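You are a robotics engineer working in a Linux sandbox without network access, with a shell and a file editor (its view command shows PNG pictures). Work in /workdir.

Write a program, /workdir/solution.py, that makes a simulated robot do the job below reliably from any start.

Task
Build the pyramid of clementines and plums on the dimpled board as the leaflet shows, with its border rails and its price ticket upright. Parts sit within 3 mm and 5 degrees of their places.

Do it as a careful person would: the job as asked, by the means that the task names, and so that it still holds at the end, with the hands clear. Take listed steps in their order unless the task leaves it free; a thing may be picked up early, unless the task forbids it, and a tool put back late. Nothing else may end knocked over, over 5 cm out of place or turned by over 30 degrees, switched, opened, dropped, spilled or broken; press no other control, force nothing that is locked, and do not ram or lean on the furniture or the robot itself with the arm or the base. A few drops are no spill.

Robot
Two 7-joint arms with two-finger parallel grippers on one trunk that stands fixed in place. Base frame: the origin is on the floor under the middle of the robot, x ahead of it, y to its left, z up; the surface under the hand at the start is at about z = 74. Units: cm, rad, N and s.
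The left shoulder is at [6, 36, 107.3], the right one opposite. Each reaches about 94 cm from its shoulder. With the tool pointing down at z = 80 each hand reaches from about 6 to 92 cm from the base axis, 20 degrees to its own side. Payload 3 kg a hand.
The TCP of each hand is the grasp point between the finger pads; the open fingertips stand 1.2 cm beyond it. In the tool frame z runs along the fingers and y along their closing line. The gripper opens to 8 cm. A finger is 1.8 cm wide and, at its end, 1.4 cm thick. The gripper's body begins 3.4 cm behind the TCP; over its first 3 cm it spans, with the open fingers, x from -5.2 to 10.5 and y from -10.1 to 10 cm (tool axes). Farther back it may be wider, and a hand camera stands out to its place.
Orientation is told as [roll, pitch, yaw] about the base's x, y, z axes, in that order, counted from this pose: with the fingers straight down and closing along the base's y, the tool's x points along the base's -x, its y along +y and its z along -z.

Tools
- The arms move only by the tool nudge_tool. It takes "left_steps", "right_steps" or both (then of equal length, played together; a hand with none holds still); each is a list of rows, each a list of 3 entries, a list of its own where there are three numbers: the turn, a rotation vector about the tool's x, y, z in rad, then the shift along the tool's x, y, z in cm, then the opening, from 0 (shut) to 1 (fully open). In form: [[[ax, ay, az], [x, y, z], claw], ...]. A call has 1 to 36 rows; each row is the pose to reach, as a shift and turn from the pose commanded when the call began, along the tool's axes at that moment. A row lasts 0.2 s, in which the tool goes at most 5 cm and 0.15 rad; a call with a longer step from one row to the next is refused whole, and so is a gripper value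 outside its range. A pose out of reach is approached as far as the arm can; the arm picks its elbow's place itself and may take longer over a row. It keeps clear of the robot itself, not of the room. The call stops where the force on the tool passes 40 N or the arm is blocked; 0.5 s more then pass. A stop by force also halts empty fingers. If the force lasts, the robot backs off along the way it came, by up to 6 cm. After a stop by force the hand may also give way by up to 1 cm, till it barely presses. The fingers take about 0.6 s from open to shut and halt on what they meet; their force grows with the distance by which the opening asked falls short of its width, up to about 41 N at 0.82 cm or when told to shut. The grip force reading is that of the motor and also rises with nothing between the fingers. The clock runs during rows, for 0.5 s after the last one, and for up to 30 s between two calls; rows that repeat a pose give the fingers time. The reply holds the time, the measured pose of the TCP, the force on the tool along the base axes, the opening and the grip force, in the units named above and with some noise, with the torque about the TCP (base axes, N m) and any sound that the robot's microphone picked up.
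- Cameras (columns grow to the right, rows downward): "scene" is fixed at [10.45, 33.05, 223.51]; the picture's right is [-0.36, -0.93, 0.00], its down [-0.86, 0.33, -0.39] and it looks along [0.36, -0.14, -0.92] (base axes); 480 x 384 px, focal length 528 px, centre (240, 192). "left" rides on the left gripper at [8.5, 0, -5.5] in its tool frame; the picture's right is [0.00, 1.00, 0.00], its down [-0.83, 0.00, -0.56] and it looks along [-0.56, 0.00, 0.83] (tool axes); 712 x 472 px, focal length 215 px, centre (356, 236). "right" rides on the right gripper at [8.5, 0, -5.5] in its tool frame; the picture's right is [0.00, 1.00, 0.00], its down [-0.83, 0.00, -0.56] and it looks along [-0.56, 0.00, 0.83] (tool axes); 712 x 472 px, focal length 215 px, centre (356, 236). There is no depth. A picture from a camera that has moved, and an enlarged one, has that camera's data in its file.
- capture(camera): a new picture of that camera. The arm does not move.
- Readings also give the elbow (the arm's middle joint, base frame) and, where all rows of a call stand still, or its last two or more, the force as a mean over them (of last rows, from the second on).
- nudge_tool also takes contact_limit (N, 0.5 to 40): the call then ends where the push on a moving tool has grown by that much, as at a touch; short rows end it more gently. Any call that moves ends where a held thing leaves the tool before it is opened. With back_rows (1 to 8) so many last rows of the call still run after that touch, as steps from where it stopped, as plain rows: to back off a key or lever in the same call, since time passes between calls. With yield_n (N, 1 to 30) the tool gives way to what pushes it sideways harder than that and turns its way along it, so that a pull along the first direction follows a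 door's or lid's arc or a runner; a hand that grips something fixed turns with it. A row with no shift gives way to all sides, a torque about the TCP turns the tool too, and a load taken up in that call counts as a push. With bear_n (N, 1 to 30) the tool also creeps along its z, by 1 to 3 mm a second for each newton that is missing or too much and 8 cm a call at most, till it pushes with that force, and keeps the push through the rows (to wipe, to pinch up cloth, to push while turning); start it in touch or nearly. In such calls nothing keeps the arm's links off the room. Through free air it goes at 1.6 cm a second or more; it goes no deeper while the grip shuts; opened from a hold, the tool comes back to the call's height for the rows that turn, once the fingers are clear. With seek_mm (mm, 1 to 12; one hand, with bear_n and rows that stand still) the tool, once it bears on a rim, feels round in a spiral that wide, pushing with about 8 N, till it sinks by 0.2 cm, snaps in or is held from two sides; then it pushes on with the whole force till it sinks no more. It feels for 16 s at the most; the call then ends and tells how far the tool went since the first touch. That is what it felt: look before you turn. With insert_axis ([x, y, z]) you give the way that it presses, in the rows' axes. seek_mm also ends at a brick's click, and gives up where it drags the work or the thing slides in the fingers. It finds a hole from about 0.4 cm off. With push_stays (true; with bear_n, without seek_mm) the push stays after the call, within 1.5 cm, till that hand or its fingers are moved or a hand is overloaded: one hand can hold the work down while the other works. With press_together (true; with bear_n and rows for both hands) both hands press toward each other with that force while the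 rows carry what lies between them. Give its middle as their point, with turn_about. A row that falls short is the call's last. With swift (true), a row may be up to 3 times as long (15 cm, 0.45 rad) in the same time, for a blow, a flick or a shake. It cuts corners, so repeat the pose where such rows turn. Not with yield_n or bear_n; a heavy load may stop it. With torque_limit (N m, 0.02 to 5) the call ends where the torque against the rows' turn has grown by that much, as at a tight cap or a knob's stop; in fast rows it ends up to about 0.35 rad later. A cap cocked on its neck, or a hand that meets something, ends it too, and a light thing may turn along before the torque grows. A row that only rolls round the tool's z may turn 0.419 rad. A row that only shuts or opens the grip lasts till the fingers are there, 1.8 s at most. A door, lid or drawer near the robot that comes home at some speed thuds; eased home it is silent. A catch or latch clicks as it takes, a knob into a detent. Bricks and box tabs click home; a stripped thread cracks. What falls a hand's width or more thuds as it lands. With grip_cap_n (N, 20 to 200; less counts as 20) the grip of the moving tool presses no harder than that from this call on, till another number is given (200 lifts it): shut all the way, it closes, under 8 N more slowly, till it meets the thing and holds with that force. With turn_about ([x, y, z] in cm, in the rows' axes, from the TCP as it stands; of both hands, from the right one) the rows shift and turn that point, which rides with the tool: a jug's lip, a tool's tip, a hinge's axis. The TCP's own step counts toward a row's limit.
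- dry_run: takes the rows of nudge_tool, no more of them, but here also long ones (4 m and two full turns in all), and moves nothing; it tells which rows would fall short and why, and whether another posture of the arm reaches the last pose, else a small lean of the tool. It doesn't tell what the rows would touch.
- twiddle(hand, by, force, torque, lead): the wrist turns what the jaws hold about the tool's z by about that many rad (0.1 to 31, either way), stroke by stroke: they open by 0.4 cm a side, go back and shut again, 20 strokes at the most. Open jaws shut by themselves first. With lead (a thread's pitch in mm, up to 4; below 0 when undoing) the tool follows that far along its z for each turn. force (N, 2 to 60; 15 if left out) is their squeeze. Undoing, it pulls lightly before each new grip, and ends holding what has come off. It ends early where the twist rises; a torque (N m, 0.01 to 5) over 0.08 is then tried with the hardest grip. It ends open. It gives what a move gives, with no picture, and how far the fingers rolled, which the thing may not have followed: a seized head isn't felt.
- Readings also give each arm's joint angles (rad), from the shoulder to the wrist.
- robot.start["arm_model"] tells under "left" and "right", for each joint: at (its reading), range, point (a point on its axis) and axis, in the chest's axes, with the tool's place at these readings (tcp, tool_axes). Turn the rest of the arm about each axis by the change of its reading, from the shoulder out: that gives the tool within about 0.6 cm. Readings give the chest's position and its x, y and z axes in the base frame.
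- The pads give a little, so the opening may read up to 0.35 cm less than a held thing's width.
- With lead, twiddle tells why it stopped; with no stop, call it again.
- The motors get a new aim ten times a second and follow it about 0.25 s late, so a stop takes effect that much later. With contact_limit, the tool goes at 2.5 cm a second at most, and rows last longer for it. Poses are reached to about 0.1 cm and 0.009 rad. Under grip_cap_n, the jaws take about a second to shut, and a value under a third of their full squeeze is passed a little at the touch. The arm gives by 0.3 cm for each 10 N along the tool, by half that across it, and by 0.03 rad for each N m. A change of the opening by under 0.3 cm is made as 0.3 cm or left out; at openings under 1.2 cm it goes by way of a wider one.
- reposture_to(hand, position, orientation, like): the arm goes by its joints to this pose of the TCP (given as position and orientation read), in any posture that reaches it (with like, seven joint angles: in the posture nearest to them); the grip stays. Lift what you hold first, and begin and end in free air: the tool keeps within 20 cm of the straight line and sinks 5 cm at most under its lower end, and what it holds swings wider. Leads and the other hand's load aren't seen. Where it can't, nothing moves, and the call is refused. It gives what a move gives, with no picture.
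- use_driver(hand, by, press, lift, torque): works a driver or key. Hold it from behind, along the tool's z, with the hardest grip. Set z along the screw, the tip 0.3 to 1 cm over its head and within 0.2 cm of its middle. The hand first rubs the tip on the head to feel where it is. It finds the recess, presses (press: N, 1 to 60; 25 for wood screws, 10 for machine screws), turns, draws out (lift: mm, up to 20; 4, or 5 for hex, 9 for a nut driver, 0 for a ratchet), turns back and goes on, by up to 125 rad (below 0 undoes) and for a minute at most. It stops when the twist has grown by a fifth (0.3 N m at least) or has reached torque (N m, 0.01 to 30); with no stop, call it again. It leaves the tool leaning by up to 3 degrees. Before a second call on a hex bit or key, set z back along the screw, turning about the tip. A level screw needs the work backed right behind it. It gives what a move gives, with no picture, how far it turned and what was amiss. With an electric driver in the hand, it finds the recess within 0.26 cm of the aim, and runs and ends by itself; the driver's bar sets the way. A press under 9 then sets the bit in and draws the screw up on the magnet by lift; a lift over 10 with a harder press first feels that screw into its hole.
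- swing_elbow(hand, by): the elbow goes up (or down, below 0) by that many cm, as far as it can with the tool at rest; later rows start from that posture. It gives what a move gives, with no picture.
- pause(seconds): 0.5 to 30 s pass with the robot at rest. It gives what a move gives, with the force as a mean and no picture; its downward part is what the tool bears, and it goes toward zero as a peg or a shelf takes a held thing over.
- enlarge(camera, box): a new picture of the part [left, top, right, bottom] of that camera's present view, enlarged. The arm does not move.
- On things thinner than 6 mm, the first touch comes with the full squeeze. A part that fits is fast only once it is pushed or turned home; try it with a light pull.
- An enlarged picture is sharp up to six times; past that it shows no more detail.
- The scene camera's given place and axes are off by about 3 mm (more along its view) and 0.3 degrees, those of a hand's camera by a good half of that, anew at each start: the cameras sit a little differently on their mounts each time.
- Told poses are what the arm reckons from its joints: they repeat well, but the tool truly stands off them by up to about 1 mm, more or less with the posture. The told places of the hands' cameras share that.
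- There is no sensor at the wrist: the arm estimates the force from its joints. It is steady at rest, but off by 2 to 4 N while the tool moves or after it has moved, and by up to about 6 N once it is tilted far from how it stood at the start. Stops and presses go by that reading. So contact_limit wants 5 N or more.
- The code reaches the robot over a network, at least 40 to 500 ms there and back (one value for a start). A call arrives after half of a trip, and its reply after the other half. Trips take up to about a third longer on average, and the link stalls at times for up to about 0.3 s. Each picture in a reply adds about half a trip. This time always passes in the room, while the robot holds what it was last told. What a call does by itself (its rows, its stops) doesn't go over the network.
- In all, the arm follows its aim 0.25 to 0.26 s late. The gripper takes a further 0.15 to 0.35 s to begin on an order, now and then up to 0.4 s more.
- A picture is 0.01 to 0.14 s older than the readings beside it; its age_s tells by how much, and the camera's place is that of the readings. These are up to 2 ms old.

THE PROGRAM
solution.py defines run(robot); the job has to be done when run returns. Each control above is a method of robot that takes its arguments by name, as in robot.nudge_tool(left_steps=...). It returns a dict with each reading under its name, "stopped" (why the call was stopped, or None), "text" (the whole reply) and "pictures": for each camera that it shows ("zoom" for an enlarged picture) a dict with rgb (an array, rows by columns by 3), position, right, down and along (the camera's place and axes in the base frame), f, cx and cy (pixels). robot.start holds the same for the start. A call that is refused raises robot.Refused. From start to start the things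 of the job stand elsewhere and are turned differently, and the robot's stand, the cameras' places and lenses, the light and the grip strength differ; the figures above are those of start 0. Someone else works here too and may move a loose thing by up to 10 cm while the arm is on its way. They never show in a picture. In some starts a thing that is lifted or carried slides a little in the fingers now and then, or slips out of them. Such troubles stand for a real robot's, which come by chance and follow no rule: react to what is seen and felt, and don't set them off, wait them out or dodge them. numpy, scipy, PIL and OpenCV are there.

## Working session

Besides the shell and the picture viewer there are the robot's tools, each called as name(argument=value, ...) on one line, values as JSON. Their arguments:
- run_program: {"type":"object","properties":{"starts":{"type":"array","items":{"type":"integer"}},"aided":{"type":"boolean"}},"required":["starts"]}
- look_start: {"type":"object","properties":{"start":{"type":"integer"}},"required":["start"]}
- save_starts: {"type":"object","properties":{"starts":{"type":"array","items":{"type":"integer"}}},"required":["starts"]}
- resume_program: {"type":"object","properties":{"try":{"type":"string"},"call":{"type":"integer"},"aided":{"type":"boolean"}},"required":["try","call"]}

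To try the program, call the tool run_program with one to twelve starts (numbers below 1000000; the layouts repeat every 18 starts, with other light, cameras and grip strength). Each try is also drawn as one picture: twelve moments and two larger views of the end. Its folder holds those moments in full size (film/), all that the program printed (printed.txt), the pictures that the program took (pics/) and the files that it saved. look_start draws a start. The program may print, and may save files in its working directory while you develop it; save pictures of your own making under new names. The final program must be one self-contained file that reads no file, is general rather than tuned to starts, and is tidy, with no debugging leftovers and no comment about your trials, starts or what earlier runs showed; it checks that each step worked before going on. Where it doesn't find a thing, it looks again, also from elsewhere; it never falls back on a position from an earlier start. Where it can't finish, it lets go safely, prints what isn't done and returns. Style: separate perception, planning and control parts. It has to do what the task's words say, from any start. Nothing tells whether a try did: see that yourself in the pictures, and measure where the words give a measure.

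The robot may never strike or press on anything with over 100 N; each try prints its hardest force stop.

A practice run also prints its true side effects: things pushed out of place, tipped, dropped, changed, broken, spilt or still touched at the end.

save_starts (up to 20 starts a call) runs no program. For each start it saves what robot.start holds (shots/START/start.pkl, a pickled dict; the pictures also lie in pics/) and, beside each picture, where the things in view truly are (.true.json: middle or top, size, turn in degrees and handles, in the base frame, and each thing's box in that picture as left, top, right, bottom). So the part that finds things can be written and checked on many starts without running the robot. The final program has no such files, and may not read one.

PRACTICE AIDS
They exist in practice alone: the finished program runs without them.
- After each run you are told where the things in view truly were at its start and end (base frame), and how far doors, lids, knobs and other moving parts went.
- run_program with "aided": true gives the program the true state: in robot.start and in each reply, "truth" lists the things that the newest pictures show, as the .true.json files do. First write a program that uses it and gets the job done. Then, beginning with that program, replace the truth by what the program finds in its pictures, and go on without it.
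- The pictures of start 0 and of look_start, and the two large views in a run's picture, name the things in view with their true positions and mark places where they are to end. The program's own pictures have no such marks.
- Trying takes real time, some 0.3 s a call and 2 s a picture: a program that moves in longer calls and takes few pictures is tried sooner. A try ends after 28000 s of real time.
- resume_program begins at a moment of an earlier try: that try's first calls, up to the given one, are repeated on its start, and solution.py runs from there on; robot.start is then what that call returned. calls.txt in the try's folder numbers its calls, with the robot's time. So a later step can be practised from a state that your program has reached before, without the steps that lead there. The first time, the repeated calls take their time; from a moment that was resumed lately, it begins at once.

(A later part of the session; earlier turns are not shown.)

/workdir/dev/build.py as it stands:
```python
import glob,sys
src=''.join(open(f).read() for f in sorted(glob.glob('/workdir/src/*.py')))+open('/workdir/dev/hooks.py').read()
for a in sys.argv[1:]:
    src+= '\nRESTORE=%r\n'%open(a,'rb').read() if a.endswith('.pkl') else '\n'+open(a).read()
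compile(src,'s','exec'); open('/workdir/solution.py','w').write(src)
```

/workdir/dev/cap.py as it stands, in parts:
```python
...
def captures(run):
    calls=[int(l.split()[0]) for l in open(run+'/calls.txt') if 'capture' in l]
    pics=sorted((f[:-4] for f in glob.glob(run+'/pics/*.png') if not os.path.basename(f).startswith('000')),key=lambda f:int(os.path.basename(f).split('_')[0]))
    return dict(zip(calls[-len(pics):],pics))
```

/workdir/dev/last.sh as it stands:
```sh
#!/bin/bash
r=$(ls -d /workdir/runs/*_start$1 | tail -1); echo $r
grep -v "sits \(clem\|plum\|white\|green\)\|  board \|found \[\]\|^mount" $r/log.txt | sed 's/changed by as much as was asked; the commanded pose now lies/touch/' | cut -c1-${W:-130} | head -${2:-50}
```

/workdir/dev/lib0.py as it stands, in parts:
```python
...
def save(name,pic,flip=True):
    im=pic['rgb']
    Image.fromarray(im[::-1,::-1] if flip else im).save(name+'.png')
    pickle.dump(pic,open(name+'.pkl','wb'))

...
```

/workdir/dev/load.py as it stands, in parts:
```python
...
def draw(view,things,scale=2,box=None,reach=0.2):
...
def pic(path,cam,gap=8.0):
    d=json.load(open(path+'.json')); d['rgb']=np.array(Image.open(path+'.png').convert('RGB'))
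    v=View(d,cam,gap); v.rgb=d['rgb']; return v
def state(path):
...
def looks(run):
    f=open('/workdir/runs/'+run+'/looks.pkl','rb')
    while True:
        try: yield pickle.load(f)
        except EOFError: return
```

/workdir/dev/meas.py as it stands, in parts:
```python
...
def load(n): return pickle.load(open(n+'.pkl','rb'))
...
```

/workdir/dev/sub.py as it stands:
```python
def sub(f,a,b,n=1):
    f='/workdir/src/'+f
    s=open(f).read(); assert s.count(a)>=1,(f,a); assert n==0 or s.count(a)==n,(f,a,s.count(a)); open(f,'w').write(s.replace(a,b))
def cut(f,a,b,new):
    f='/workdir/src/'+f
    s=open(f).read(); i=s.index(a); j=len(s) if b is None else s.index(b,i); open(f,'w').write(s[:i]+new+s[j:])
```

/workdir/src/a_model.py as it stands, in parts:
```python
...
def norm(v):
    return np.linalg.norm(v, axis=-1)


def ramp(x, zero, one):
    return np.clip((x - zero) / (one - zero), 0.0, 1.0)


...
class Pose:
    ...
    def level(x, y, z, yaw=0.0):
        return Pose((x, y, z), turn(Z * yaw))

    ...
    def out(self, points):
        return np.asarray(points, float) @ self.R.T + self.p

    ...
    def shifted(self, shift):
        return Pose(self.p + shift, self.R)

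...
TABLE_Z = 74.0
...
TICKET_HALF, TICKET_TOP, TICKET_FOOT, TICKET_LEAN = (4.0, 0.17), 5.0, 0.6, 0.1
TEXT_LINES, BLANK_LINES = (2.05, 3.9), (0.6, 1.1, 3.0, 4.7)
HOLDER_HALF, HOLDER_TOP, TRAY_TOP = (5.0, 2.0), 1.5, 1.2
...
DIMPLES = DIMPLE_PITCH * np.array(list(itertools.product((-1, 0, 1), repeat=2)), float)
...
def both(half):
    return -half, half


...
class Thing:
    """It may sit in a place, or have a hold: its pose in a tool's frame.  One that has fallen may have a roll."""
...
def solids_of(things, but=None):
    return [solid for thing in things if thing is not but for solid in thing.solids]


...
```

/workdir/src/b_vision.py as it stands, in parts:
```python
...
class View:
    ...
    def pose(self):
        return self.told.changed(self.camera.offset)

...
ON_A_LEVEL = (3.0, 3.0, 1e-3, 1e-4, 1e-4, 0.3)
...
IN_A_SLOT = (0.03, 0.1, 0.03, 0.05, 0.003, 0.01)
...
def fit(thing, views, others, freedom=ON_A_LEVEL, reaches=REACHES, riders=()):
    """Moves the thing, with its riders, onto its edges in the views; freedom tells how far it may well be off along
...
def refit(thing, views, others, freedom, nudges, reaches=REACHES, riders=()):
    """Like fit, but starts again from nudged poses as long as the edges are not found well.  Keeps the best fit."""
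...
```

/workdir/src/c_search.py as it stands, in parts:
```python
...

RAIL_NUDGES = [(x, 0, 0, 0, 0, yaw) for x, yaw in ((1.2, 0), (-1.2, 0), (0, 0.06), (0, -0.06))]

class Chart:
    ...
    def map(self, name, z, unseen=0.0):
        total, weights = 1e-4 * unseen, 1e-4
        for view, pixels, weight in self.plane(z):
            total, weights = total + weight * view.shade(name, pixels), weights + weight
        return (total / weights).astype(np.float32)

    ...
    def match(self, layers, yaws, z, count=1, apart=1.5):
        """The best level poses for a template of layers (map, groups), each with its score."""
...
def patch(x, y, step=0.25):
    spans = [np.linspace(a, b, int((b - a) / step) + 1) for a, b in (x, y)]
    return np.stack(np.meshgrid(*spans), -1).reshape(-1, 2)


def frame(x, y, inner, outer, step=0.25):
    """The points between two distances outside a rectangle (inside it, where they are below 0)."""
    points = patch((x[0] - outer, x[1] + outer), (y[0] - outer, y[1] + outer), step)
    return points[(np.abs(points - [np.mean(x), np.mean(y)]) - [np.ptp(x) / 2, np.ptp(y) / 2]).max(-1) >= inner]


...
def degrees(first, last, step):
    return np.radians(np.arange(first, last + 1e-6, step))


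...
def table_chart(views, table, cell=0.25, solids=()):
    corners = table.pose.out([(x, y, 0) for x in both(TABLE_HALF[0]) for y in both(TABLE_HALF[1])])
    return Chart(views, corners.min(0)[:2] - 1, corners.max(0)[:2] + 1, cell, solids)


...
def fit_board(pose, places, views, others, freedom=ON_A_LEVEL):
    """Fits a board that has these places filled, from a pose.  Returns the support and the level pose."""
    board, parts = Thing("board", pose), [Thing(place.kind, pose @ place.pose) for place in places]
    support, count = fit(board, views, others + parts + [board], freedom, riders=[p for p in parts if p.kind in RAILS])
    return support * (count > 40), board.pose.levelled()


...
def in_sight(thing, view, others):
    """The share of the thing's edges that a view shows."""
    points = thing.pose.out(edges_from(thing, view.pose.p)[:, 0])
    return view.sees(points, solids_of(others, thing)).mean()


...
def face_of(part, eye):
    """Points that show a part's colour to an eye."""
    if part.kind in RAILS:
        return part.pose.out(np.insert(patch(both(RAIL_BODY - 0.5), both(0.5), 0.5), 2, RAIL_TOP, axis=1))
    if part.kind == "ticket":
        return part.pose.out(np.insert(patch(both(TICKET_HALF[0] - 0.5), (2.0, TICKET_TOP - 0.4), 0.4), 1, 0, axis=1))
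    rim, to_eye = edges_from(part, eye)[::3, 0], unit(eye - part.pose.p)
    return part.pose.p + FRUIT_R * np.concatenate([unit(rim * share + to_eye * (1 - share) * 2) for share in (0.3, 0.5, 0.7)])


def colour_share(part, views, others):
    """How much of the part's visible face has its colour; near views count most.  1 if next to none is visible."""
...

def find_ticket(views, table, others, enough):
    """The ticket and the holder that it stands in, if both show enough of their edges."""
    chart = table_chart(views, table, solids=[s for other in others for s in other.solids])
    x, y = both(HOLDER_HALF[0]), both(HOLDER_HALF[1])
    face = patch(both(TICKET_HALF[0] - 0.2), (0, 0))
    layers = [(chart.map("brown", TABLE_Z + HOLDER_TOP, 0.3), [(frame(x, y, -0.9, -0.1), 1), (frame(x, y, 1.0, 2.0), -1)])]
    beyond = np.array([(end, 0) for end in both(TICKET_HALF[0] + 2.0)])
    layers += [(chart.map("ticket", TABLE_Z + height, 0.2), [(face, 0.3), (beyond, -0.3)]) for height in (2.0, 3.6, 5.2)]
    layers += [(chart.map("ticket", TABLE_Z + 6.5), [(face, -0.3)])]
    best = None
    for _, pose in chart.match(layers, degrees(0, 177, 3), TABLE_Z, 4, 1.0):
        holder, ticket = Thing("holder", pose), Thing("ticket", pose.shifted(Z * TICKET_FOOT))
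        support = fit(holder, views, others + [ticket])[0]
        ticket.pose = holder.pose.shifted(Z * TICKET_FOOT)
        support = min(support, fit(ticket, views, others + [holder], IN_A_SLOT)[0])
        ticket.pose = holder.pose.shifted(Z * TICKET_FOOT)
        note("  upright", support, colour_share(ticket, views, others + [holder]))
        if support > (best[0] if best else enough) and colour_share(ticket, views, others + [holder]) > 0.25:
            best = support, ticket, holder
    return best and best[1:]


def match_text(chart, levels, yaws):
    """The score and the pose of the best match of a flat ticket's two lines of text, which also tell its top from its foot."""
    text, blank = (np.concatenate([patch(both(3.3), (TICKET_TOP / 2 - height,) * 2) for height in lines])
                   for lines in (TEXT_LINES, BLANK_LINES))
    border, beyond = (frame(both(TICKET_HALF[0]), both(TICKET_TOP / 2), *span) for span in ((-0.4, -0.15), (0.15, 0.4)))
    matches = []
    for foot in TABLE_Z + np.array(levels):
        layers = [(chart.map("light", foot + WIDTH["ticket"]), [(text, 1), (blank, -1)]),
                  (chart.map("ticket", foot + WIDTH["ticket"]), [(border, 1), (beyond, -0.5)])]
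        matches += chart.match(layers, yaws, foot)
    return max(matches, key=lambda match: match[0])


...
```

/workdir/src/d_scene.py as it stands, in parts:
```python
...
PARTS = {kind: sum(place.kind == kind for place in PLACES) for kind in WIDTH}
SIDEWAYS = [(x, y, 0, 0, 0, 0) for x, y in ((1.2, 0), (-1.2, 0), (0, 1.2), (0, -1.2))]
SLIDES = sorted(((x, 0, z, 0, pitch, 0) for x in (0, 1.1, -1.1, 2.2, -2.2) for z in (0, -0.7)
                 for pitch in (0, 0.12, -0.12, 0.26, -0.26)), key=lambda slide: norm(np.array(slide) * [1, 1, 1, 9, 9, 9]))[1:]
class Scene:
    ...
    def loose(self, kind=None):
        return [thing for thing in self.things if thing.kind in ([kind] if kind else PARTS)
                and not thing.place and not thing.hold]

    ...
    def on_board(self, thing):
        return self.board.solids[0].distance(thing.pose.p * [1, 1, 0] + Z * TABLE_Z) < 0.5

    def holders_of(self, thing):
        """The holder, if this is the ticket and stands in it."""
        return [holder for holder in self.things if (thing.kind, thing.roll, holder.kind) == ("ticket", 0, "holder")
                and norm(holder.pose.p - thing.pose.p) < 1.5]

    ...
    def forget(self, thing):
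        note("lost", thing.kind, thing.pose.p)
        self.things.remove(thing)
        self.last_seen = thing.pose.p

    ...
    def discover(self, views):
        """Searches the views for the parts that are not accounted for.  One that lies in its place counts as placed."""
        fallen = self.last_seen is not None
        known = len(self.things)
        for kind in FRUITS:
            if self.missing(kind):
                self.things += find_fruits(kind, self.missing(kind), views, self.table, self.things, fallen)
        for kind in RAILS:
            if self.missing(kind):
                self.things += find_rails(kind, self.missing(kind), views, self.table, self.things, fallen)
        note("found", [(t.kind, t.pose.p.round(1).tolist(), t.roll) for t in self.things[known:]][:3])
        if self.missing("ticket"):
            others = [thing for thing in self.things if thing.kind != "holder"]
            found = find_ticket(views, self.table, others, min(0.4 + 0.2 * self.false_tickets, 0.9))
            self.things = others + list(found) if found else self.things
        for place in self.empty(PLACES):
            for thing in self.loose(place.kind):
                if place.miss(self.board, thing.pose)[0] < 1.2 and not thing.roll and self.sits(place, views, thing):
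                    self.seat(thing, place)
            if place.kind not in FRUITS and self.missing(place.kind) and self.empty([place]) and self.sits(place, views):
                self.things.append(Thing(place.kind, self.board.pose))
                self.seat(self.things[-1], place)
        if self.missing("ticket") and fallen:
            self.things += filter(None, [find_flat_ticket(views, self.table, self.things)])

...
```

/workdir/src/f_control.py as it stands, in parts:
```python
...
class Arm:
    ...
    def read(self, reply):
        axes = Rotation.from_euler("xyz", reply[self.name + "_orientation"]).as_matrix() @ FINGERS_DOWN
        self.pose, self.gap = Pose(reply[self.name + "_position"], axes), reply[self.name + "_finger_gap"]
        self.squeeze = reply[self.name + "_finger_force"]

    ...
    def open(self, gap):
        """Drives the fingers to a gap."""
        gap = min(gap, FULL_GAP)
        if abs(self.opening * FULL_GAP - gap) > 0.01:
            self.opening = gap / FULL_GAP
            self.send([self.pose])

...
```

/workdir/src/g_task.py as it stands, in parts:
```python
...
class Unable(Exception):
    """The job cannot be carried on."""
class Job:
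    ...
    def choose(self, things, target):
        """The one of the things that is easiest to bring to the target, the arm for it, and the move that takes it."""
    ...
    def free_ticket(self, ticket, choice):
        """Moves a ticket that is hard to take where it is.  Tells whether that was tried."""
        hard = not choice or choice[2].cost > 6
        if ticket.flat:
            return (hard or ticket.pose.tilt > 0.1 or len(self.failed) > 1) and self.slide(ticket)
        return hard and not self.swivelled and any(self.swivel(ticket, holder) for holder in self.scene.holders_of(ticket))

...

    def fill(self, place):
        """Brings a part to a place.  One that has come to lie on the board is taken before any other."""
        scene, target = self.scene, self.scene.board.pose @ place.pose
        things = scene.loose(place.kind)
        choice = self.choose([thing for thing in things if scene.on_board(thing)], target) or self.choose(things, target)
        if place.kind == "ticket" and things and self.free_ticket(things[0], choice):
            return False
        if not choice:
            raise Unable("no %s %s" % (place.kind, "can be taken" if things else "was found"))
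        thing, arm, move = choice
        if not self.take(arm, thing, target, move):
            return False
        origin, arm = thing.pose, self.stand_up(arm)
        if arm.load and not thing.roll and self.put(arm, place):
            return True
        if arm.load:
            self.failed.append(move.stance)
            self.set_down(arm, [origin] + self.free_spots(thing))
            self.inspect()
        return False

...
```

View /tmp/b.png

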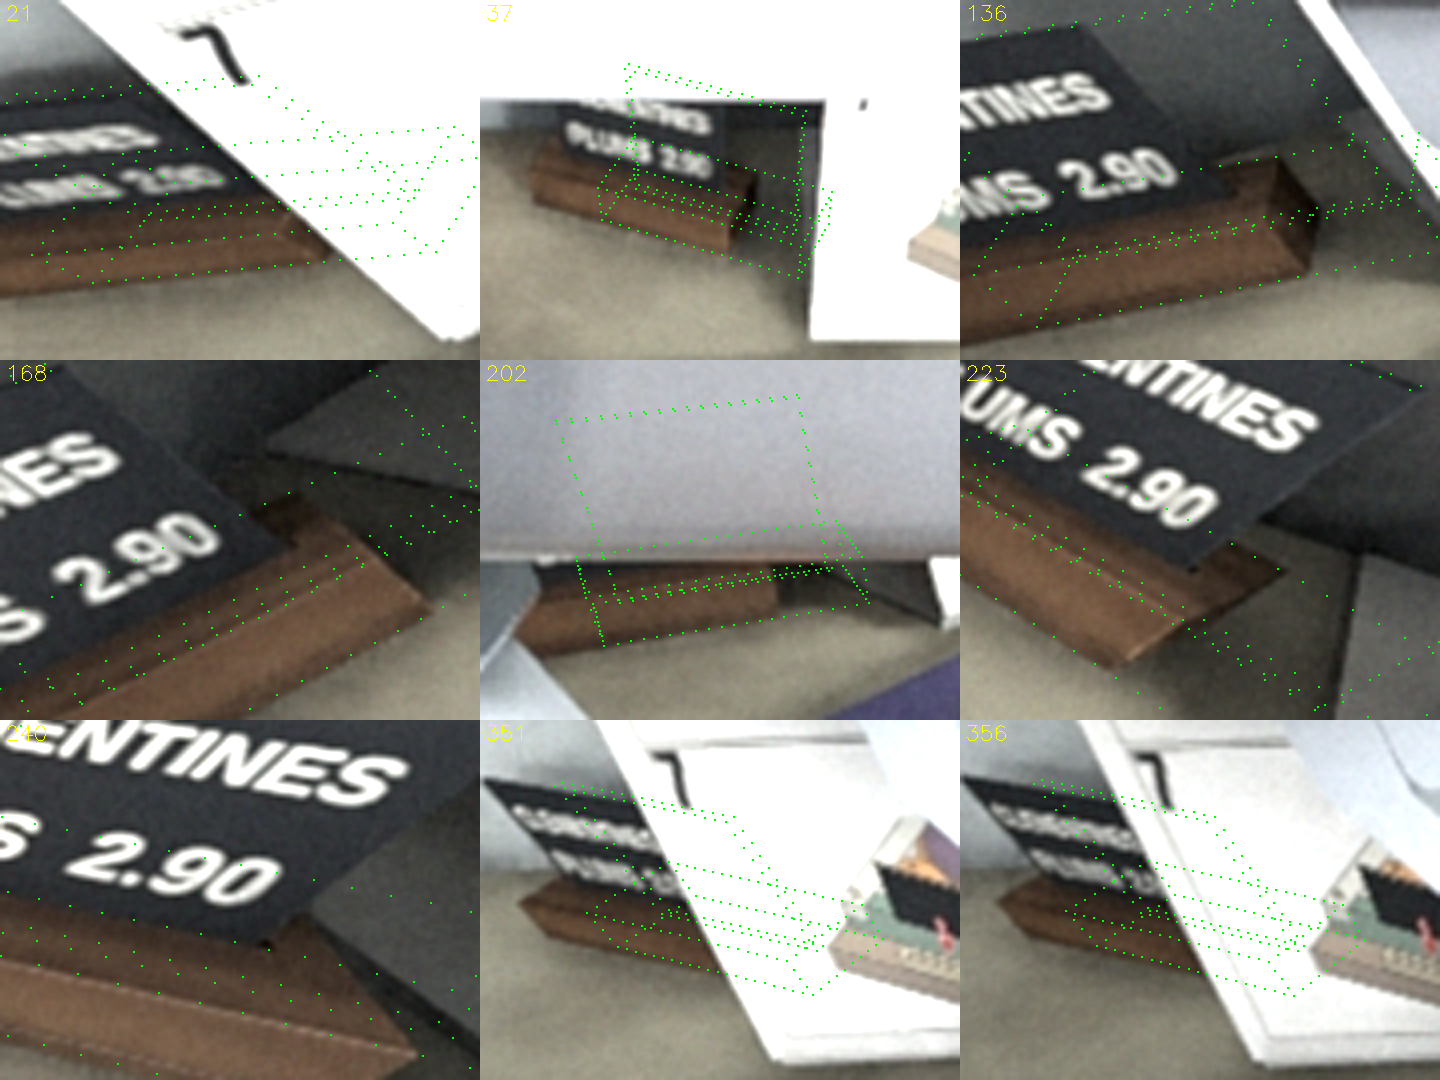

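```bash
cd /workdir && for r in runs/02[468]_* runs/034_*; do echo -n "${r#runs/}:"; awk '/upright/{k=$1; if(!(k in b)){o[n++]=k}; if($4>b[k]){b[k]=$4;c[k]=$5}} /placed 1 /{exit} END{for(i=0;i<n;i++) printf " %s/%s",b[o[i]],c[o[i]]}' $r/log.txt; echo -n " | "; grep "loose ticket" $r/log.txt | awk '{printf "%s ",$5}'; echo; done | awk '{printf "%-62s%s",$0,(NR%2?"":"\n")}'; cat dev/t_set.py | head -40; cat dev/cap.py
```

```text
024_start19: |                                                024_start20: |                                                
024_start22: | 0.92                                           024_start24: | 0.88                                           
024_start25: | 0.94                                           024_start26: | 0.93                                           
024_start28: | 0.88                                           024_start29: | 0.92                                           
026_start23: |                                                026_start27: | 0.85 0.61 0.46                                 
026_start31: | 0.78                                           026_start32: | 0.55                                           
026_start33: | 0.84 0.49                                      026_start34: |                                                
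026_start37: | 0.72                                           026_start38: | 0.93                                           
028_start30: | 0.67                                           028_start35: | 0.78                                           
028_start36: | 0.65                                           028_start39: | 0.84                                           
028_start40: | 0.91                                           028_start41: | 0.91                                           
028_start42: | 0.78                                           028_start43: | 0.83                                           
028_start44: | 0.67 0.82 0.69 0.79 0.76 0.72 0.79 0.69 0.79   028_start52: | 0.78                                           
034_start45: 0.28/0.61 0.01/1.0 0.41/0.58 |                   034_start46: 0.78/0.15 0.75/0.34 | 0.65                       
034_start47: 0.65/0.15 0.78/0.48 | 0.76                       034_start48: 0.62/0.17 0.58/0.3 | 0.75                        
034_start49: 0.9/0.28 | 0.93                                  034_start50: 0.73/0.27 | 0.78                                 
034_start51: 0.69/0.26 | 0.76                                 034_start53: 0.86/0.33 | 0.91                                 
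034_start55: 0.67/0.17 0.7/0.46 | 0.66 0.72                   034_start56: 0.88/0.26 | 0.92                                 
034_start57: 0.75/0.43 | 0.88                                 034_start62: 0.76/0.38 | 0.92                                 
exec(open('/workdir/dev/load.py').read())
import sys,re,os; sys.path.insert(0,'/workdir/dev')
from cap import captures
from multiprocessing import Pool
def one(run):
    log=open(run+'/log.txt').read() if os.path.exists(run+'/log.txt') else ''
    m=re.search(r'survey \[(.*?)\] \[(.*?)\]',log)
    if not m and 'were not found' not in log: return
    C=captures(run); cams={'left':Camera(),'right':Camera()}
    V=[pic(p,cams['left' if 'left' in p else 'right']) for n,p in sorted(C.items())[:2]]
    global fit
    sup=[]; _fit=fit
    def f(t,*a,**k):
        r=_fit(t,*a,**k); sup.append(round(r[0],2)); return r
    fit=f
    s=Scene(); ok=s.find_setting(V); fit=_fit
    ref=[np.array(x.split(),float) for x in m.groups()] if m else [np.zeros(3)]*2
    return os.path.basename(run),ok,ok and (s.table.pose.p-ref[0])[:2],ok and (s.leaflet.pose.p-ref[1])[:2],sup[0],sorted(set(sup[1:]))[::-1][:5]
for r in Pool(4).map(one,sorted(glob.glob('/workdir/runs/'+(sys.argv[1] if len(sys.argv)>1 else '0')+'*'))):
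    if r: print(*r)
import glob,os
def captures(run):
    calls=[int(l.split()[0]) for l in open(run+'/calls.txt') if 'capture' in l]
    pics=sorted((f[:-4] for f in glob.glob(run+'/pics/*.png') if not os.path.basename(f).startswith('000')),key=lambda f:int(os.path.basename(f).split('_')[0]))
    return dict(zip(calls[-len(pics):],pics))
```

```bash
cd /workdir && cat > dev/t_ticket.py <<'E'
exec(open('/workdir/dev/load.py').read())
import sys,os; sys.path.insert(0,'/workdir/dev')
from cap import captures
from multiprocessing import Pool
L=[]
def note(*a): L.append(a)
def one(run):
    S=sorted(glob.glob(run+'/state_*.pkl'))
    if not S: return
    s,cams=state(S[0]); n0=int(S[0][-7:-4])
    if n0>45: return
    ref=None
    for d in looks(os.path.basename(run)):
        for t,h in zip(d['things'],d['holds']):
            if t[0]=='holder' : ref=t[1]
    if 'start45' in run: ref=np.array([78.45,39.5,74])
    if ref is None or 'start27' in run: ref=[t.pose.p for t in s.things if t.kind=='holder'][0]
    C=sorted(captures(run).items())[:4]
    V=[pic(p,cams['left' if 'left' in p else 'right']) for n,p in C]
    others=[t for t in s.things if t.kind not in('ticket','holder')]
    L.clear(); f=find_ticket(V,s.table,others,0.0)
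    if 'start45' in run:
        Image.fromarray(np.vstack([v.rgb[::-1,::-1] for v in V[::2]])).save('/tmp/b.png')
    return os.path.basename(run)+' '+(str((f[1].pose.p-ref)[:2]) if f else 'NONE')+' '+' '.join('/'.join('%.2f'%x for x in l[1:]) for l in L)
R=[r for p in sys.argv[1:] for r in sorted(glob.glob('/workdir/runs/'+p+'*')) if os.path.exists(r+'/looks.pkl')]
for r in Pool(2).imap(one,R):
    if r: print(r)
E
python3 dev/t_ticket.py 034 028 026_start27 026_start3[1237]
```

```text
034_start45 [ 1.65 -3.75] 0.28/0.61 0.24/0.62 0.20/0.57 0.28/0.61
034_start46 [-15.4   22.88] 0.78/0.15 0.07/0.74 0.00/0.73 0.67/0.15
034_start47 [-16.35  29.3 ] 0.65/0.15 0.07/0.84 0.11/0.70 0.03/0.78
034_start48 [-15.08  22.59] 0.62/0.17 0.58/0.18 0.01/0.77 0.00/0.71
034_start49 [0.18 0.06] 0.90/0.28 0.90/0.28 0.86/0.28 0.46/0.25
034_start50 [ 0.21 -0.02] 0.73/0.27 0.45/0.29 0.68/0.27 0.29/0.22
034_start51 [0.13 0.03] 0.69/0.26 0.29/0.26 0.64/0.26 0.02/0.73
034_start53 [0.12 0.01] 0.86/0.33 0.86/0.33 0.45/0.30 0.86/0.33
034_start55 [-18.31  28.01] 0.67/0.17 0.01/0.84 0.00/0.84 0.01/0.83
034_start56 [0.12 0.11] 0.88/0.26 0.85/0.26 0.42/0.26 0.17/0.71
034_start57 [ 0.1  -0.01] 0.75/0.43 0.51/0.43 0.39/0.35 0.06/0.79
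034_start62 [0.17 0.08] 0.74/0.38 0.49/0.38 0.44/0.36 0.76/0.38
028_start30 NONE 0.68/0.18 0.40/0.18 0.67/0.18 0.58/0.23
028_start35 [-0.05  0.31] 0.84/0.29 0.53/0.32 0.85/0.30 0.01/0.97
028_start36 [-15.56  33.29] 0.78/0.19 0.48/0.17 0.69/0.19 0.01/0.79
028_start39 [-18.16 -57.12] 0.74/0.09 0.02/0.59 0.13/0.58 0.11/0.61
028_start40 [-16.31  25.61] 0.80/0.18 0.08/0.79 0.06/0.79 0.05/0.92
028_start41 [0.05 0.06] 0.78/0.31 0.41/0.31 0.66/0.29 0.06/0.58
028_start42 [-24.18 -58.39] 0.70/0.18 0.44/0.20 0.64/0.16 0.10/0.80
028_start43 [-26.96 -57.23] 0.88/0.17 0.11/0.88 0.04/0.85 0.04/0.99
028_start44 [ 0.16 -0.15] 0.68/0.28 0.13/0.92 0.12/0.92 0.10/0.93
028_start52 [-20.1  -68.93] 0.81/0.23 0.39/0.24 0.81/0.23 0.11/0.76
026_start27 [ 0. -0.] 0.89/0.35 0.88/0.36 0.89/0.36 0.25/0.09
026_start31 [-14.51  24.85] 0.78/0.22 0.12/0.78 0.52/0.22 0.41/0.21
026_start32 [ 0.08 -0.06] 0.80/0.35 0.79/0.35 0.37/0.31 0.37/0.28
026_start33 [-26.37 -59.69] 0.53/0.13 0.06/0.86 0.06/0.84 0.33/0.10
026_start37 [-18.86  27.45] 0.14/0.84 0.01/0.84 0.02/0.76 0.02/0.65
```

View /tmp/b.png

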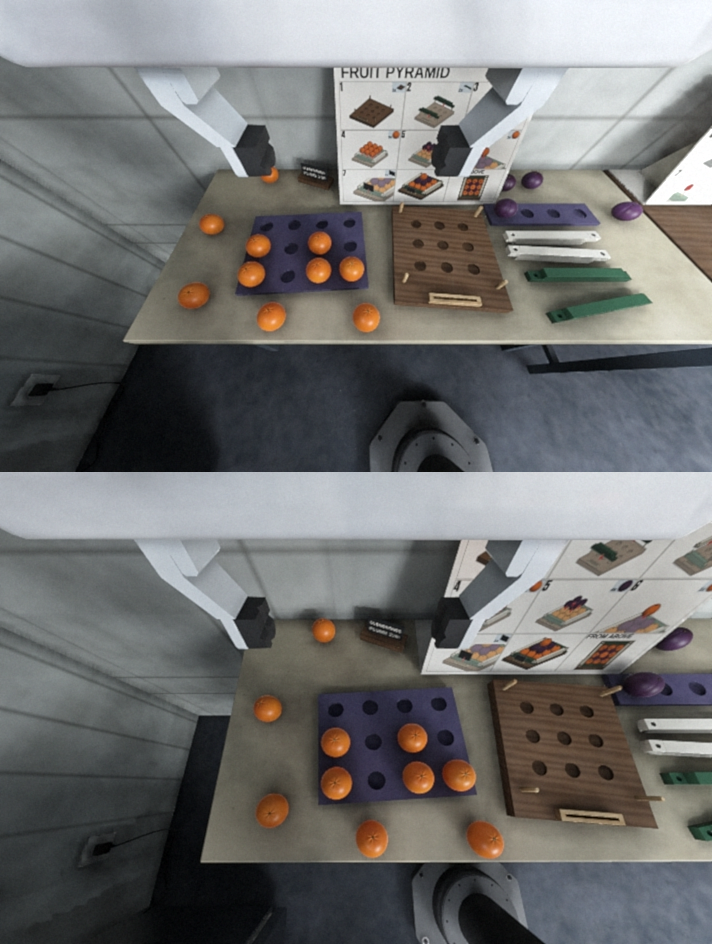

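```bash
cd /workdir && cat > /tmp/e.py <<'E'
exec(open('/workdir/dev/sub.py').read())
sub('a_model.py','TEXT_LINES, BLANK_LINES = (2.05, 3.9), (0.6, 1.1, 3.0, 4.7)','TEXT_LINES, BLANK_LINES = (2.05, 3.9), (0.6, 1.1, 3.0, 4.7)')
sub('c_search.py','''        return part.pose.out(np.insert(patch(both(TICKET_HALF[0] - 0.5), (2.0, TICKET_TOP - 0.4), 0.4), 1, 0, axis=1))
''','''        return part.pose.out([(x, 0, z) for x in np.linspace(*both(TICKET_HALF[0] - 0.5), 18) for z in BLANK_LINES[2:]])
''')
cut('c_search.py','def find_ticket(','def match_text(','''def find_ticket(views, table, others, enough):
    """The ticket and the holder that it stands in, if both show enough of their edges.  The ticket is told from a
    shadow by its two lines of text."""
    chart = table_chart(views, table, solids=solids_of(others))
    x, y, foot = both(HOLDER_HALF[0]), both(HOLDER_HALF[1]), TABLE_Z + TICKET_FOOT
    text, blank = ([chart.map("light", foot + height) for height in lines] for lines in (TEXT_LINES, BLANK_LINES[1:]))
    face = [(patch(both(TICKET_HALF[0] - 0.5), (0, 0)), 1), (np.array([(end, 0) for end in both(TICKET_HALF[0] + 1.5)]), -0.5)]
    layers = [(chart.map("brown", TABLE_Z + HOLDER_TOP, 0.3), [(frame(x, y, -0.9, -0.1), 1), (frame(x, y, 1.0, 2.0), -1)]),
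              (ramp(np.min(text, axis=0) - np.max(blank, axis=0), 0.0, 0.2), face),
              (sum(chart.map("ticket", foot + height, 0.2) for height in BLANK_LINES[1:]) / 5, face)]
    best = None
    for score, pose in chart.match(layers, degrees(0, 177, 3), TABLE_Z, 4, 1.0):
        holder, ticket = Thing("holder", pose), Thing("ticket", pose.shifted(Z * TICKET_FOOT))
        support = refit(holder, views, others + [ticket], ON_A_LEVEL, SIDEWAYS[:2], riders=[ticket])
        support = min(support, fit(Thing("ticket", ticket.pose), views, others + [holder], IN_A_SLOT)[0])
        note("  upright", score, support, colour_share(ticket, views, others + [holder]))
        if support > (best[0] if best else enough) and colour_share(ticket, views, others + [holder]) > 0.25:
            best = support, ticket, holder
    return best and best[1:]


''')
sub('d_scene.py','''SIDEWAYS = [(x, y, 0, 0, 0, 0) for x, y in ((1.2, 0), (-1.2, 0), (0, 1.2), (0, -1.2))]
''','')
sub('c_search.py','''RAIL_NUDGES =''','''SIDEWAYS = [(x, y, 0, 0, 0, 0) for x, y in ((1.2, 0), (-1.2, 0), (0, 1.2), (0, -1.2))]
RAIL_NUDGES =''')
E
python3 /tmp/e.py; python3 dev/t_ticket.py 034 028 026_start27 026_start3[1237]
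```

```text
034_start45 [0.74 2.  ] 1.71/0.45/0.50 1.47/0.45/0.50 1.38/0.45/0.50 1.15/0.51/0.52
034_start46 [ 0.01 -0.36] 1.54/0.76/0.35 1.24/0.75/0.35 1.23/0.76/0.35 0.95/0.53/0.33
034_start47 [-0.    0.09] 1.58/0.66/0.33 1.33/0.66/0.34 1.26/0.65/0.34 1.03/0.56/0.31
034_start48 [ 0.16 -0.07] 1.30/0.67/0.40 1.12/0.66/0.40 1.07/0.67/0.40 0.80/0.52/0.27
034_start49 [0.11 0.06] 1.68/0.82/0.48 1.44/0.82/0.48 1.44/0.82/0.48 1.12/0.52/0.37
034_start50 [ 0.13 -0.07] 1.73/0.79/0.47 1.36/0.79/0.47 1.33/0.79/0.47 1.07/0.49/0.40
034_start51 [0.14 0.02] 1.65/0.74/0.50 1.41/0.74/0.50 1.31/0.74/0.50 1.08/0.51/0.46
034_start53 [0.11 0.  ] 1.79/0.84/0.47 1.50/0.84/0.47 1.47/0.84/0.47 1.03/0.56/0.37
034_start55 [0.01 0.52] 1.58/0.66/0.44 1.33/0.66/0.44 1.28/0.66/0.44 0.93/0.48/0.36
034_start56 [0.04 0.1 ] 1.64/0.87/0.46 1.49/0.87/0.46 1.38/0.87/0.46 1.11/0.87/0.46
034_start57 [0.   0.01] 1.87/0.79/0.53 1.55/0.79/0.53 1.52/0.79/0.53 1.05/0.56/0.52
034_start62 [0.18 0.08] 1.89/0.81/0.52 1.54/0.81/0.52 1.48/0.81/0.52 1.11/0.54/0.43
028_start30 [ 0.06 -0.16] 1.52/0.69/0.39 1.23/0.69/0.39 1.21/0.69/0.39 0.93/0.53/0.30
028_start35 [-0.1   0.14] 1.77/0.87/0.62 1.52/0.87/0.62 1.43/0.87/0.62 1.07/0.55/0.53
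028_start36 [ 0.18 -0.07] 1.51/0.78/0.40 1.25/0.78/0.40 1.22/0.78/0.40 0.89/0.56/0.37
028_start39 [-0.18 -0.01] 1.35/0.74/0.28 1.25/0.74/0.28 1.15/0.74/0.28 0.96/0.55/0.24
028_start40 [0.07 0.01] 1.63/0.76/0.42 1.31/0.76/0.42 1.30/0.76/0.42 0.99/0.55/0.31
028_start41 [-0.04  0.07] 1.79/0.78/0.49 1.50/0.78/0.49 1.49/0.78/0.49 1.04/0.57/0.46
028_start42 [ 0.08 -0.04] 1.58/0.73/0.44 1.36/0.73/0.44 1.30/0.73/0.44 1.04/0.63/0.41
028_start43 [0.05 0.06] 1.60/0.87/0.36 1.44/0.87/0.36 1.24/0.87/0.36 1.10/0.87/0.36
028_start44 [ 0.13 -0.15] 1.72/0.75/0.48 1.43/0.75/0.48 1.36/0.75/0.48 1.02/0.55/0.37
028_start52 [-0.05 -0.01] 1.64/0.81/0.47 1.42/0.81/0.47 1.42/0.80/0.47 1.08/0.59/0.38
026_start27 [-0.01 -0.01] 1.89/0.89/0.47 1.64/0.89/0.47 1.42/0.89/0.47 1.29/0.60/0.44
026_start31 [0.09 0.  ] 1.67/0.80/0.48 1.41/0.80/0.48 1.38/0.80/0.48 1.08/0.51/0.38
026_start32 [-0.03 -0.03] 1.77/0.74/0.48 1.40/0.74/0.48 1.32/0.74/0.48 1.11/0.56/0.44
026_start33 NONE 1.42/0.55/0.17 1.18/0.57/0.22 1.09/0.60/0.25 0.81/0.55/0.24
026_start37 [0.08 0.16] 1.54/0.60/0.44 1.30/0.60/0.44 1.20/0.60/0.44 1.05/0.55/0.38
```

```bash
cd /workdir && cat > /tmp/e.py <<'E'
exec(open('/workdir/dev/sub.py').read())
cut('c_search.py','''    best = None
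    for score, pose in chart.match(layers, degrees(0, 177''','def match_text(','''    for score, pose in chart.match(layers, degrees(0, 177, 3), TABLE_Z, 3, 1.0):
        holder, ticket = Thing("holder", pose), Thing("ticket", pose.shifted(Z * TICKET_FOOT))
        support = refit(holder, views, others + [ticket], ON_A_LEVEL, SIDEWAYS[:2], riders=[ticket])
        support = min(support, fit(Thing("ticket", ticket.pose), views, others + [holder], IN_A_SLOT)[0])
        note("  upright", score, support, colour_share(ticket, views, others + [holder]))
        if score > 1.1 and support > enough:
            return [ticket, holder]
    return []


''')
sub('d_scene.py','self.things = others + list(found) if found else self.things','self.things = others + found if found else self.things')
E
python3 /tmp/e.py; cat > dev/t_ticket2.py <<'E'
# single left views: is the ticket found where it stands, and not found where the holder is empty?
exec(open('/workdir/dev/load.py').read())
import sys,os; sys.path.insert(0,'/workdir/dev')
from cap import captures
from multiprocessing import Pool
L=[]
def note(*a): L.append(a)
def one(run):
    out=[]; C=captures('/workdir/runs/'+run); gone=False
    for d in looks(run):
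        f='/tmp/_s%d.pkl'%os.getpid(); pickle.dump(d,open(f,'wb')); s,cams=state(f)
        tk=[(t,h) for t,h in zip(s.things,d['holds']) if t.kind=='ticket']
        ho=[t for t in s.things if t.kind=='holder']
        if not ho: continue
        there=bool(tk) and not tk[0][1] and bool(s.holders_of(tk[0][0]))
        v=pic(C[d['n']],cams[d['arm']],d['gap'])
        others=[t for t,h in zip(s.things,d['holds']) if t.kind not in('ticket','holder')]
        g=Thing('ticket',ho[0].pose.shifted(Z*0.6))
        if in_sight(g,v,others+ho)<0.55 or norm(v.pose.p-g.pose.p)>45: continue
        L.clear(); f=find_ticket([v],s.table,others,0.4)
        out.append('%d%s d%.0f %.2f/%.2f %s'%(d['n'],'T' if there else 'e',norm(v.pose.p-g.pose.p),L[0][1],L[0][2],'%.1f'%norm(f[1].pose.p-ho[0].pose.p) if f else '-'))
    return run+': '+' | '.join(out)
for r in Pool(2).imap(one,sys.argv[1:]): print(r)
E
python3 dev/t_ticket2.py 034_start45 034_start55 026_start33 028_start44 029_start44 030_start52 031_start52 028_start39 034_start53; python3 dev/t_ticket.py 034_start45 026_start33
```

```text
034_start45: 
034_start55: 159T d34 1.67/0.69 0.4 | 366T d18 1.30/0.72 0.5 | 405e d18 1.36/0.69 0.3
026_start33: 206T d13 1.06/0.53 - | 224T d23 1.68/0.79 0.2 | 339T d17 1.37/0.60 0.2 | 372T d17 1.38/0.40 0.3
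028_start44: 215T d13 1.27/0.94 0.3 | 330T d17 1.35/0.54 0.1 | 362T d17 1.46/0.70 0.0 | 372e d31 1.15/0.58 0.1 | 375T d17 0.99/0.72 - | 381T d17 1.02/0.71 - | 389T d17 0.90/0.74 - | 395T d17 0.90/0.70 - | 403T d17 1.01/0.70 - | 411T d16 1.07/0.67 - | 418T d17 0.90/0.77 -
029_start44: 
030_start52: 352T d17 1.36/0.54 0.0 | 365T d17 0.84/0.61 - | 374T d17 0.89/0.40 - | 381T d17 0.92/0.51 - | 390T d17 0.86/0.66 - | 397T d17 0.82/0.60 - | 406T d17 0.86/0.50 - | 413T d16 0.88/0.37 - | 421T d18 0.77/0.68 -
031_start52: 363e d31 1.61/0.45 2.1 | 365e d29 1.57/0.43 2.0 | 374e d31 0.85/0.30 - | 377e d16 0.70/0.16 - | 382e d16 1.02/0.22 -
028_start39: 221T d11 0.84/0.65 - | 342T d17 1.31/0.70 0.2
034_start53: 242T d18 1.72/0.54 0.1 | 316T d45 1.86/0.79 0.2 | 321T d45 1.87/0.78 0.1 | 345T d15 1.23/0.53 0.1 | 362T d17 1.31/0.71 0.1
034_start45 [-0.03  0.1 ] 1.71/0.45/0.50
026_start33 [0.1  0.25] 1.42/0.55/0.17
```

```bash
cd /workdir && cat > /tmp/e.py <<'E'
exec(open('/workdir/dev/sub.py').read())
sub('c_search.py','if score > 1.1 and support > enough','if score > 1.2 and support > enough')
cut('g_task.py','    def fill(self','        thing, arm, move = choice','''    def fill(self, place):
        """Brings a part to a place.  One that has come to lie on the board is taken before any other.
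        Parts that seem out of the hands' reach are looked for anew."""
        scene, target = self.scene, self.scene.board.pose @ place.pose
        things = scene.loose(place.kind)
        if not things:
            raise Unable("no %s was found" % place.kind)
        choice = self.choose([thing for thing in things if scene.on_board(thing)], target) or self.choose(things, target)
        if place.kind == "ticket" and self.free_ticket(things[0], choice):
            return False
        if not choice:
            for thing in things:
                scene.forget(thing)
            return False
''')
E
python3 /tmp/e.py; python3 dev/build.py runs/034_start45/state_356.pkl
```

```text
(no output)
```

resume_program(try="034_start45", call=356)

```text
start 45: the program ran to its end; ended at 891 s after 46 calls; force stops 0; side effects: none; picture: runs/035_start45/film.png
truly, at the start (base frame, cm): dimpled display board middle [53.6, 8.1, 76.7], turned -94.0 degrees; green border rail middle [41.2, -20.3, 75.4], turned -80.0 degrees; green border rail middle [47.9, -19.8, 75.4], turned -90.0 degrees; white border rail middle [52.9, -16.9, 75.4], turned -93.0 degrees; white border rail middle [57.4, -18.0, 75.4], turned -90.0 degrees; clementine middle [47.4, 49.1, 77.1], turned -157.0 degrees; clementine middle [78.9, 52.9, 76.4], turned 58.0 degrees; clementine middle [48.2, 35.5, 77.1], turned 98.0 degrees; clementine middle [48.5, 28.7, 77.1], turned 16.0 degrees; clementine middle [54.1, 49.5, 77.1], turned -67.0 degrees; clementine middle [60.7, 62.6, 76.4], turned 112.0 degrees; clementine middle [54.9, 35.9, 77.1], turned 60.0 degrees; clementine middle [39.0, 25.9, 76.4], turned 10.0 degrees; clementine middle [43.2, 59.5, 76.4], turned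 -75.0 degrees; clementine middle [39.2, 43.4, 76.4], turned 35.0 degrees; plum middle [65.3, -9.8, 77.1], turned 145.0 degrees
truly, at the end (base frame, cm): dimpled display board middle [49.9, 8.1, 76.7], turned -94.0 degrees; green border rail middle [41.8, 8.6, 77.6], turned -94.0 degrees; green border rail middle [60.6, 7.2, 77.6], turned -94.0 degrees; white border rail middle [50.6, -1.4, 77.6], turned -4.0 degrees; white border rail middle [52.0, 17.3, 77.6], turned -4.0 degrees; clementine middle [46.0, 14.0, 78.3], turned -80.0 degrees; clementine middle [56.3, 1.9, 78.3], turned 92.0 degrees; clementine middle [51.6, 13.6, 78.3], turned 64.0 degrees; clementine middle [50.8, 2.4, 78.3], turned -22.0 degrees; clementine middle [51.2, 8.0, 78.3], turned -73.0 degrees; clementine middle [51.1, 7.9, 84.3], turned 47.0 degrees; clementine middle [56.9, 7.5, 78.3], turned 119.0 degrees; clementine middle [45.5, 8.4, 78.3], turned 7.0 degrees; clementine middle [57.2, 13.2, 78.3], turned -81.0 degrees; clementine middle [45.2, 2.8, 78.3], turned 6.0 degrees; plum middle [48.3, 5.4, 81.2], turned 142.0 degrees
[356 0] lost ticket [77.12 36.3  74.6 ]
The pyramid is built.
SUMMARY 402 calls 891 s
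```

```bash
cd /workdir && dev/last.sh 45 60
```

```text
/workdir/runs/035_start45
[356 0] == placed 18 setbacks 0 missing 0
[356 0] lost ticket [77.12 36.3  74.6 ]
[356 0] == placed 18 setbacks 1 missing 1
[359 789]   upright 1.95 0.57 0.53
[359 789]  seize ticket [78.34 39.73 79.3 ] yaw 18 lean [0. 0.] gap 6.5 hold [0.  0.  4.7] cost 8.56
[364 804]   loose ticket 0.57 True [-0.07 -0.03  0.  ]
[366 814]   gripped 0.32 36.8 [ 0.04 -0.01  0.02]
[370 821]   loose ticket 0.5 True [0.11 0.18 0.  ]
[370 821] == placed 18 setbacks 2 missing 0
[370 821]  seize ticket [74.23 40.9  79.3 ] yaw 48 lean [0. 0.] gap 2.3 hold [-1.2  0.   4.7] cost 1.66
[373 824]   loose ticket 0.71 True [-0.01  0.06  0.  ]
[376 831]   gripped 0.32 37.3 [ 0.02  0.04 -0.06]
[377 833]  put [  0.  -12.8   2.4] [38.5  10.2  80.95] yaw -94 lean [0. 0.] gap 2.2 hold [-1.2  0.   4.7] cost 0.57
[382 848]   held 1.0 [-0.33 -0.01  0.06] [0.01 0.42 0.02]
[382 848]  put [  0.  -12.8   2.4] [38.56  9.81 80.95] yaw -94 lean [-0. -0.] gap 2.2 hold [-0.87 -0.01  4.64] cost 0.16
[384 849]   held 0.83 [ 0.13  0.   -0.07] [-0.01 -0.45 -0.09]
[387 855]   held 1.0 [-0.16 -0.01  0.1 ] [-0.06  0.43  0.18]
[387 855]   seated [-0.14 -0.01  0.08] 0.45
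[394 864]   lean 0.26
[394 864]   sits ticket 0.83 0.78 0.03 0.26
[394 864] == placed 19 setbacks 0 missing 0
[401 884]   sits ticket 0.37 0.63 0.06 0.45
The pyramid is built.
```

```bash
cd /workdir && cat > dev/t_board.py <<'E'
exec(open('/workdir/dev/load.py').read())
import sys,os,re; sys.path.insert(0,'/workdir/dev')
from cap import captures
from multiprocessing import Pool
def note(*a): pass
def one(run):
    S=sorted(glob.glob(run+'/state_*.pkl'))
    if not S or int(S[0][-7:-4])>45: return
    s,cams=state(S[0]); C=captures(run); out=[]
    for c in cams.values(): c.offset=np.zeros(6)
    for n,sup in re.findall(r'\[(\d+) \d+\]   find board ([\d.]+)',open(run+'/log.txt').read()):
        n=int(n)
        if n>=int(S[0][-7:-4]): break
        v=pic(C[n],cams['left' if 'left' in C[n] else 'right'])
        o=[s.leaflet]; t='%s:'%sup
        for fr in (ON_A_LEVEL,(3,3,0.3,0.006,0.006,0.3)):
            right=fit_board(s.board.pose,[],[v],o,fr)[0]
            wrong=max(fit_board(s.board.pose@Pose.level(x,y,0,a),[],[v],o,fr)[0] for x,y in DIMPLES if x==0 or y==0 for a in degrees(0,270,90) if x or y or a)
            t+=' %.2f/%.2f'%(right,wrong)
        out.append(t)
        if sys.argv[-1] in run and len(out)==1:
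            b=Thing('board',s.board.pose); fit(b,[v],o,ON_A_LEVEL); Image.fromarray(draw(v,[b],2,reach=0.15)).save('/tmp/b.png')
    return os.path.basename(run)+' '+' | '.join(out)
R=[r for p in sys.argv[1:-1] for r in sorted(glob.glob('/workdir/runs/'+p+'*'))]
for r in Pool(2).imap(one,R):
    if r: print(r)
E
python3 dev/t_board.py 034 028 034_start45
```

```text
034_start45 0.57: 0.54/0.46 0.97/0.77 | 0.59: 0.59/0.50 0.95/0.83 | 0.79: 0.80/0.70 0.99/0.81
034_start46 0.99: 0.99/0.84 1.00/0.84
034_start47 0.71: 0.70/0.59 0.97/0.76 | 0.69: 0.66/0.63 0.97/0.82 | 0.86: 0.86/0.71 0.94/0.79
034_start48 0.68: 0.67/0.70 1.00/0.80 | 0.6: 0.61/0.62 0.96/0.85 | 0.98: 0.98/0.84 0.98/0.84
034_start49 1.0: 1.00/0.80 1.00/0.80
034_start50 0.9: 0.90/0.72 0.98/0.73
034_start51 0.97: 0.97/0.67 0.98/0.71
034_start53 0.89: 0.89/0.71 0.98/0.76
034_start55 0.98: 0.98/0.77 0.97/0.78
034_start56 0.91: 0.90/0.80 0.99/0.82
034_start57 0.99: 0.99/0.73 0.99/0.74
034_start62 0.78: 0.77/0.67 1.00/0.72
028_start30 0.97: 0.97/0.77 0.98/0.77
028_start35 0.63: 0.63/0.62 0.99/0.76 | 0.83: 0.83/0.74 1.00/0.78
028_start36 0.83: 0.82/0.65 1.00/0.81
028_start39 0.53: 0.53/0.48 1.00/0.72 | 0.48: 0.50/0.48 1.00/0.75 | 0.99: 0.99/0.74 1.00/0.75
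028_start40 0.99: 0.99/0.80 0.99/0.80
028_start41 0.99: 0.99/0.80 1.00/0.81
028_start42 0.79: 0.78/0.64 1.00/0.80
028_start43 1.0: 1.00/0.82 1.00/0.81
028_start44 0.73: 0.68/0.65 1.00/0.73 | 0.99: 0.99/0.75 1.00/0.74
028_start52 0.83: 0.85/0.64 1.00/0.81
```

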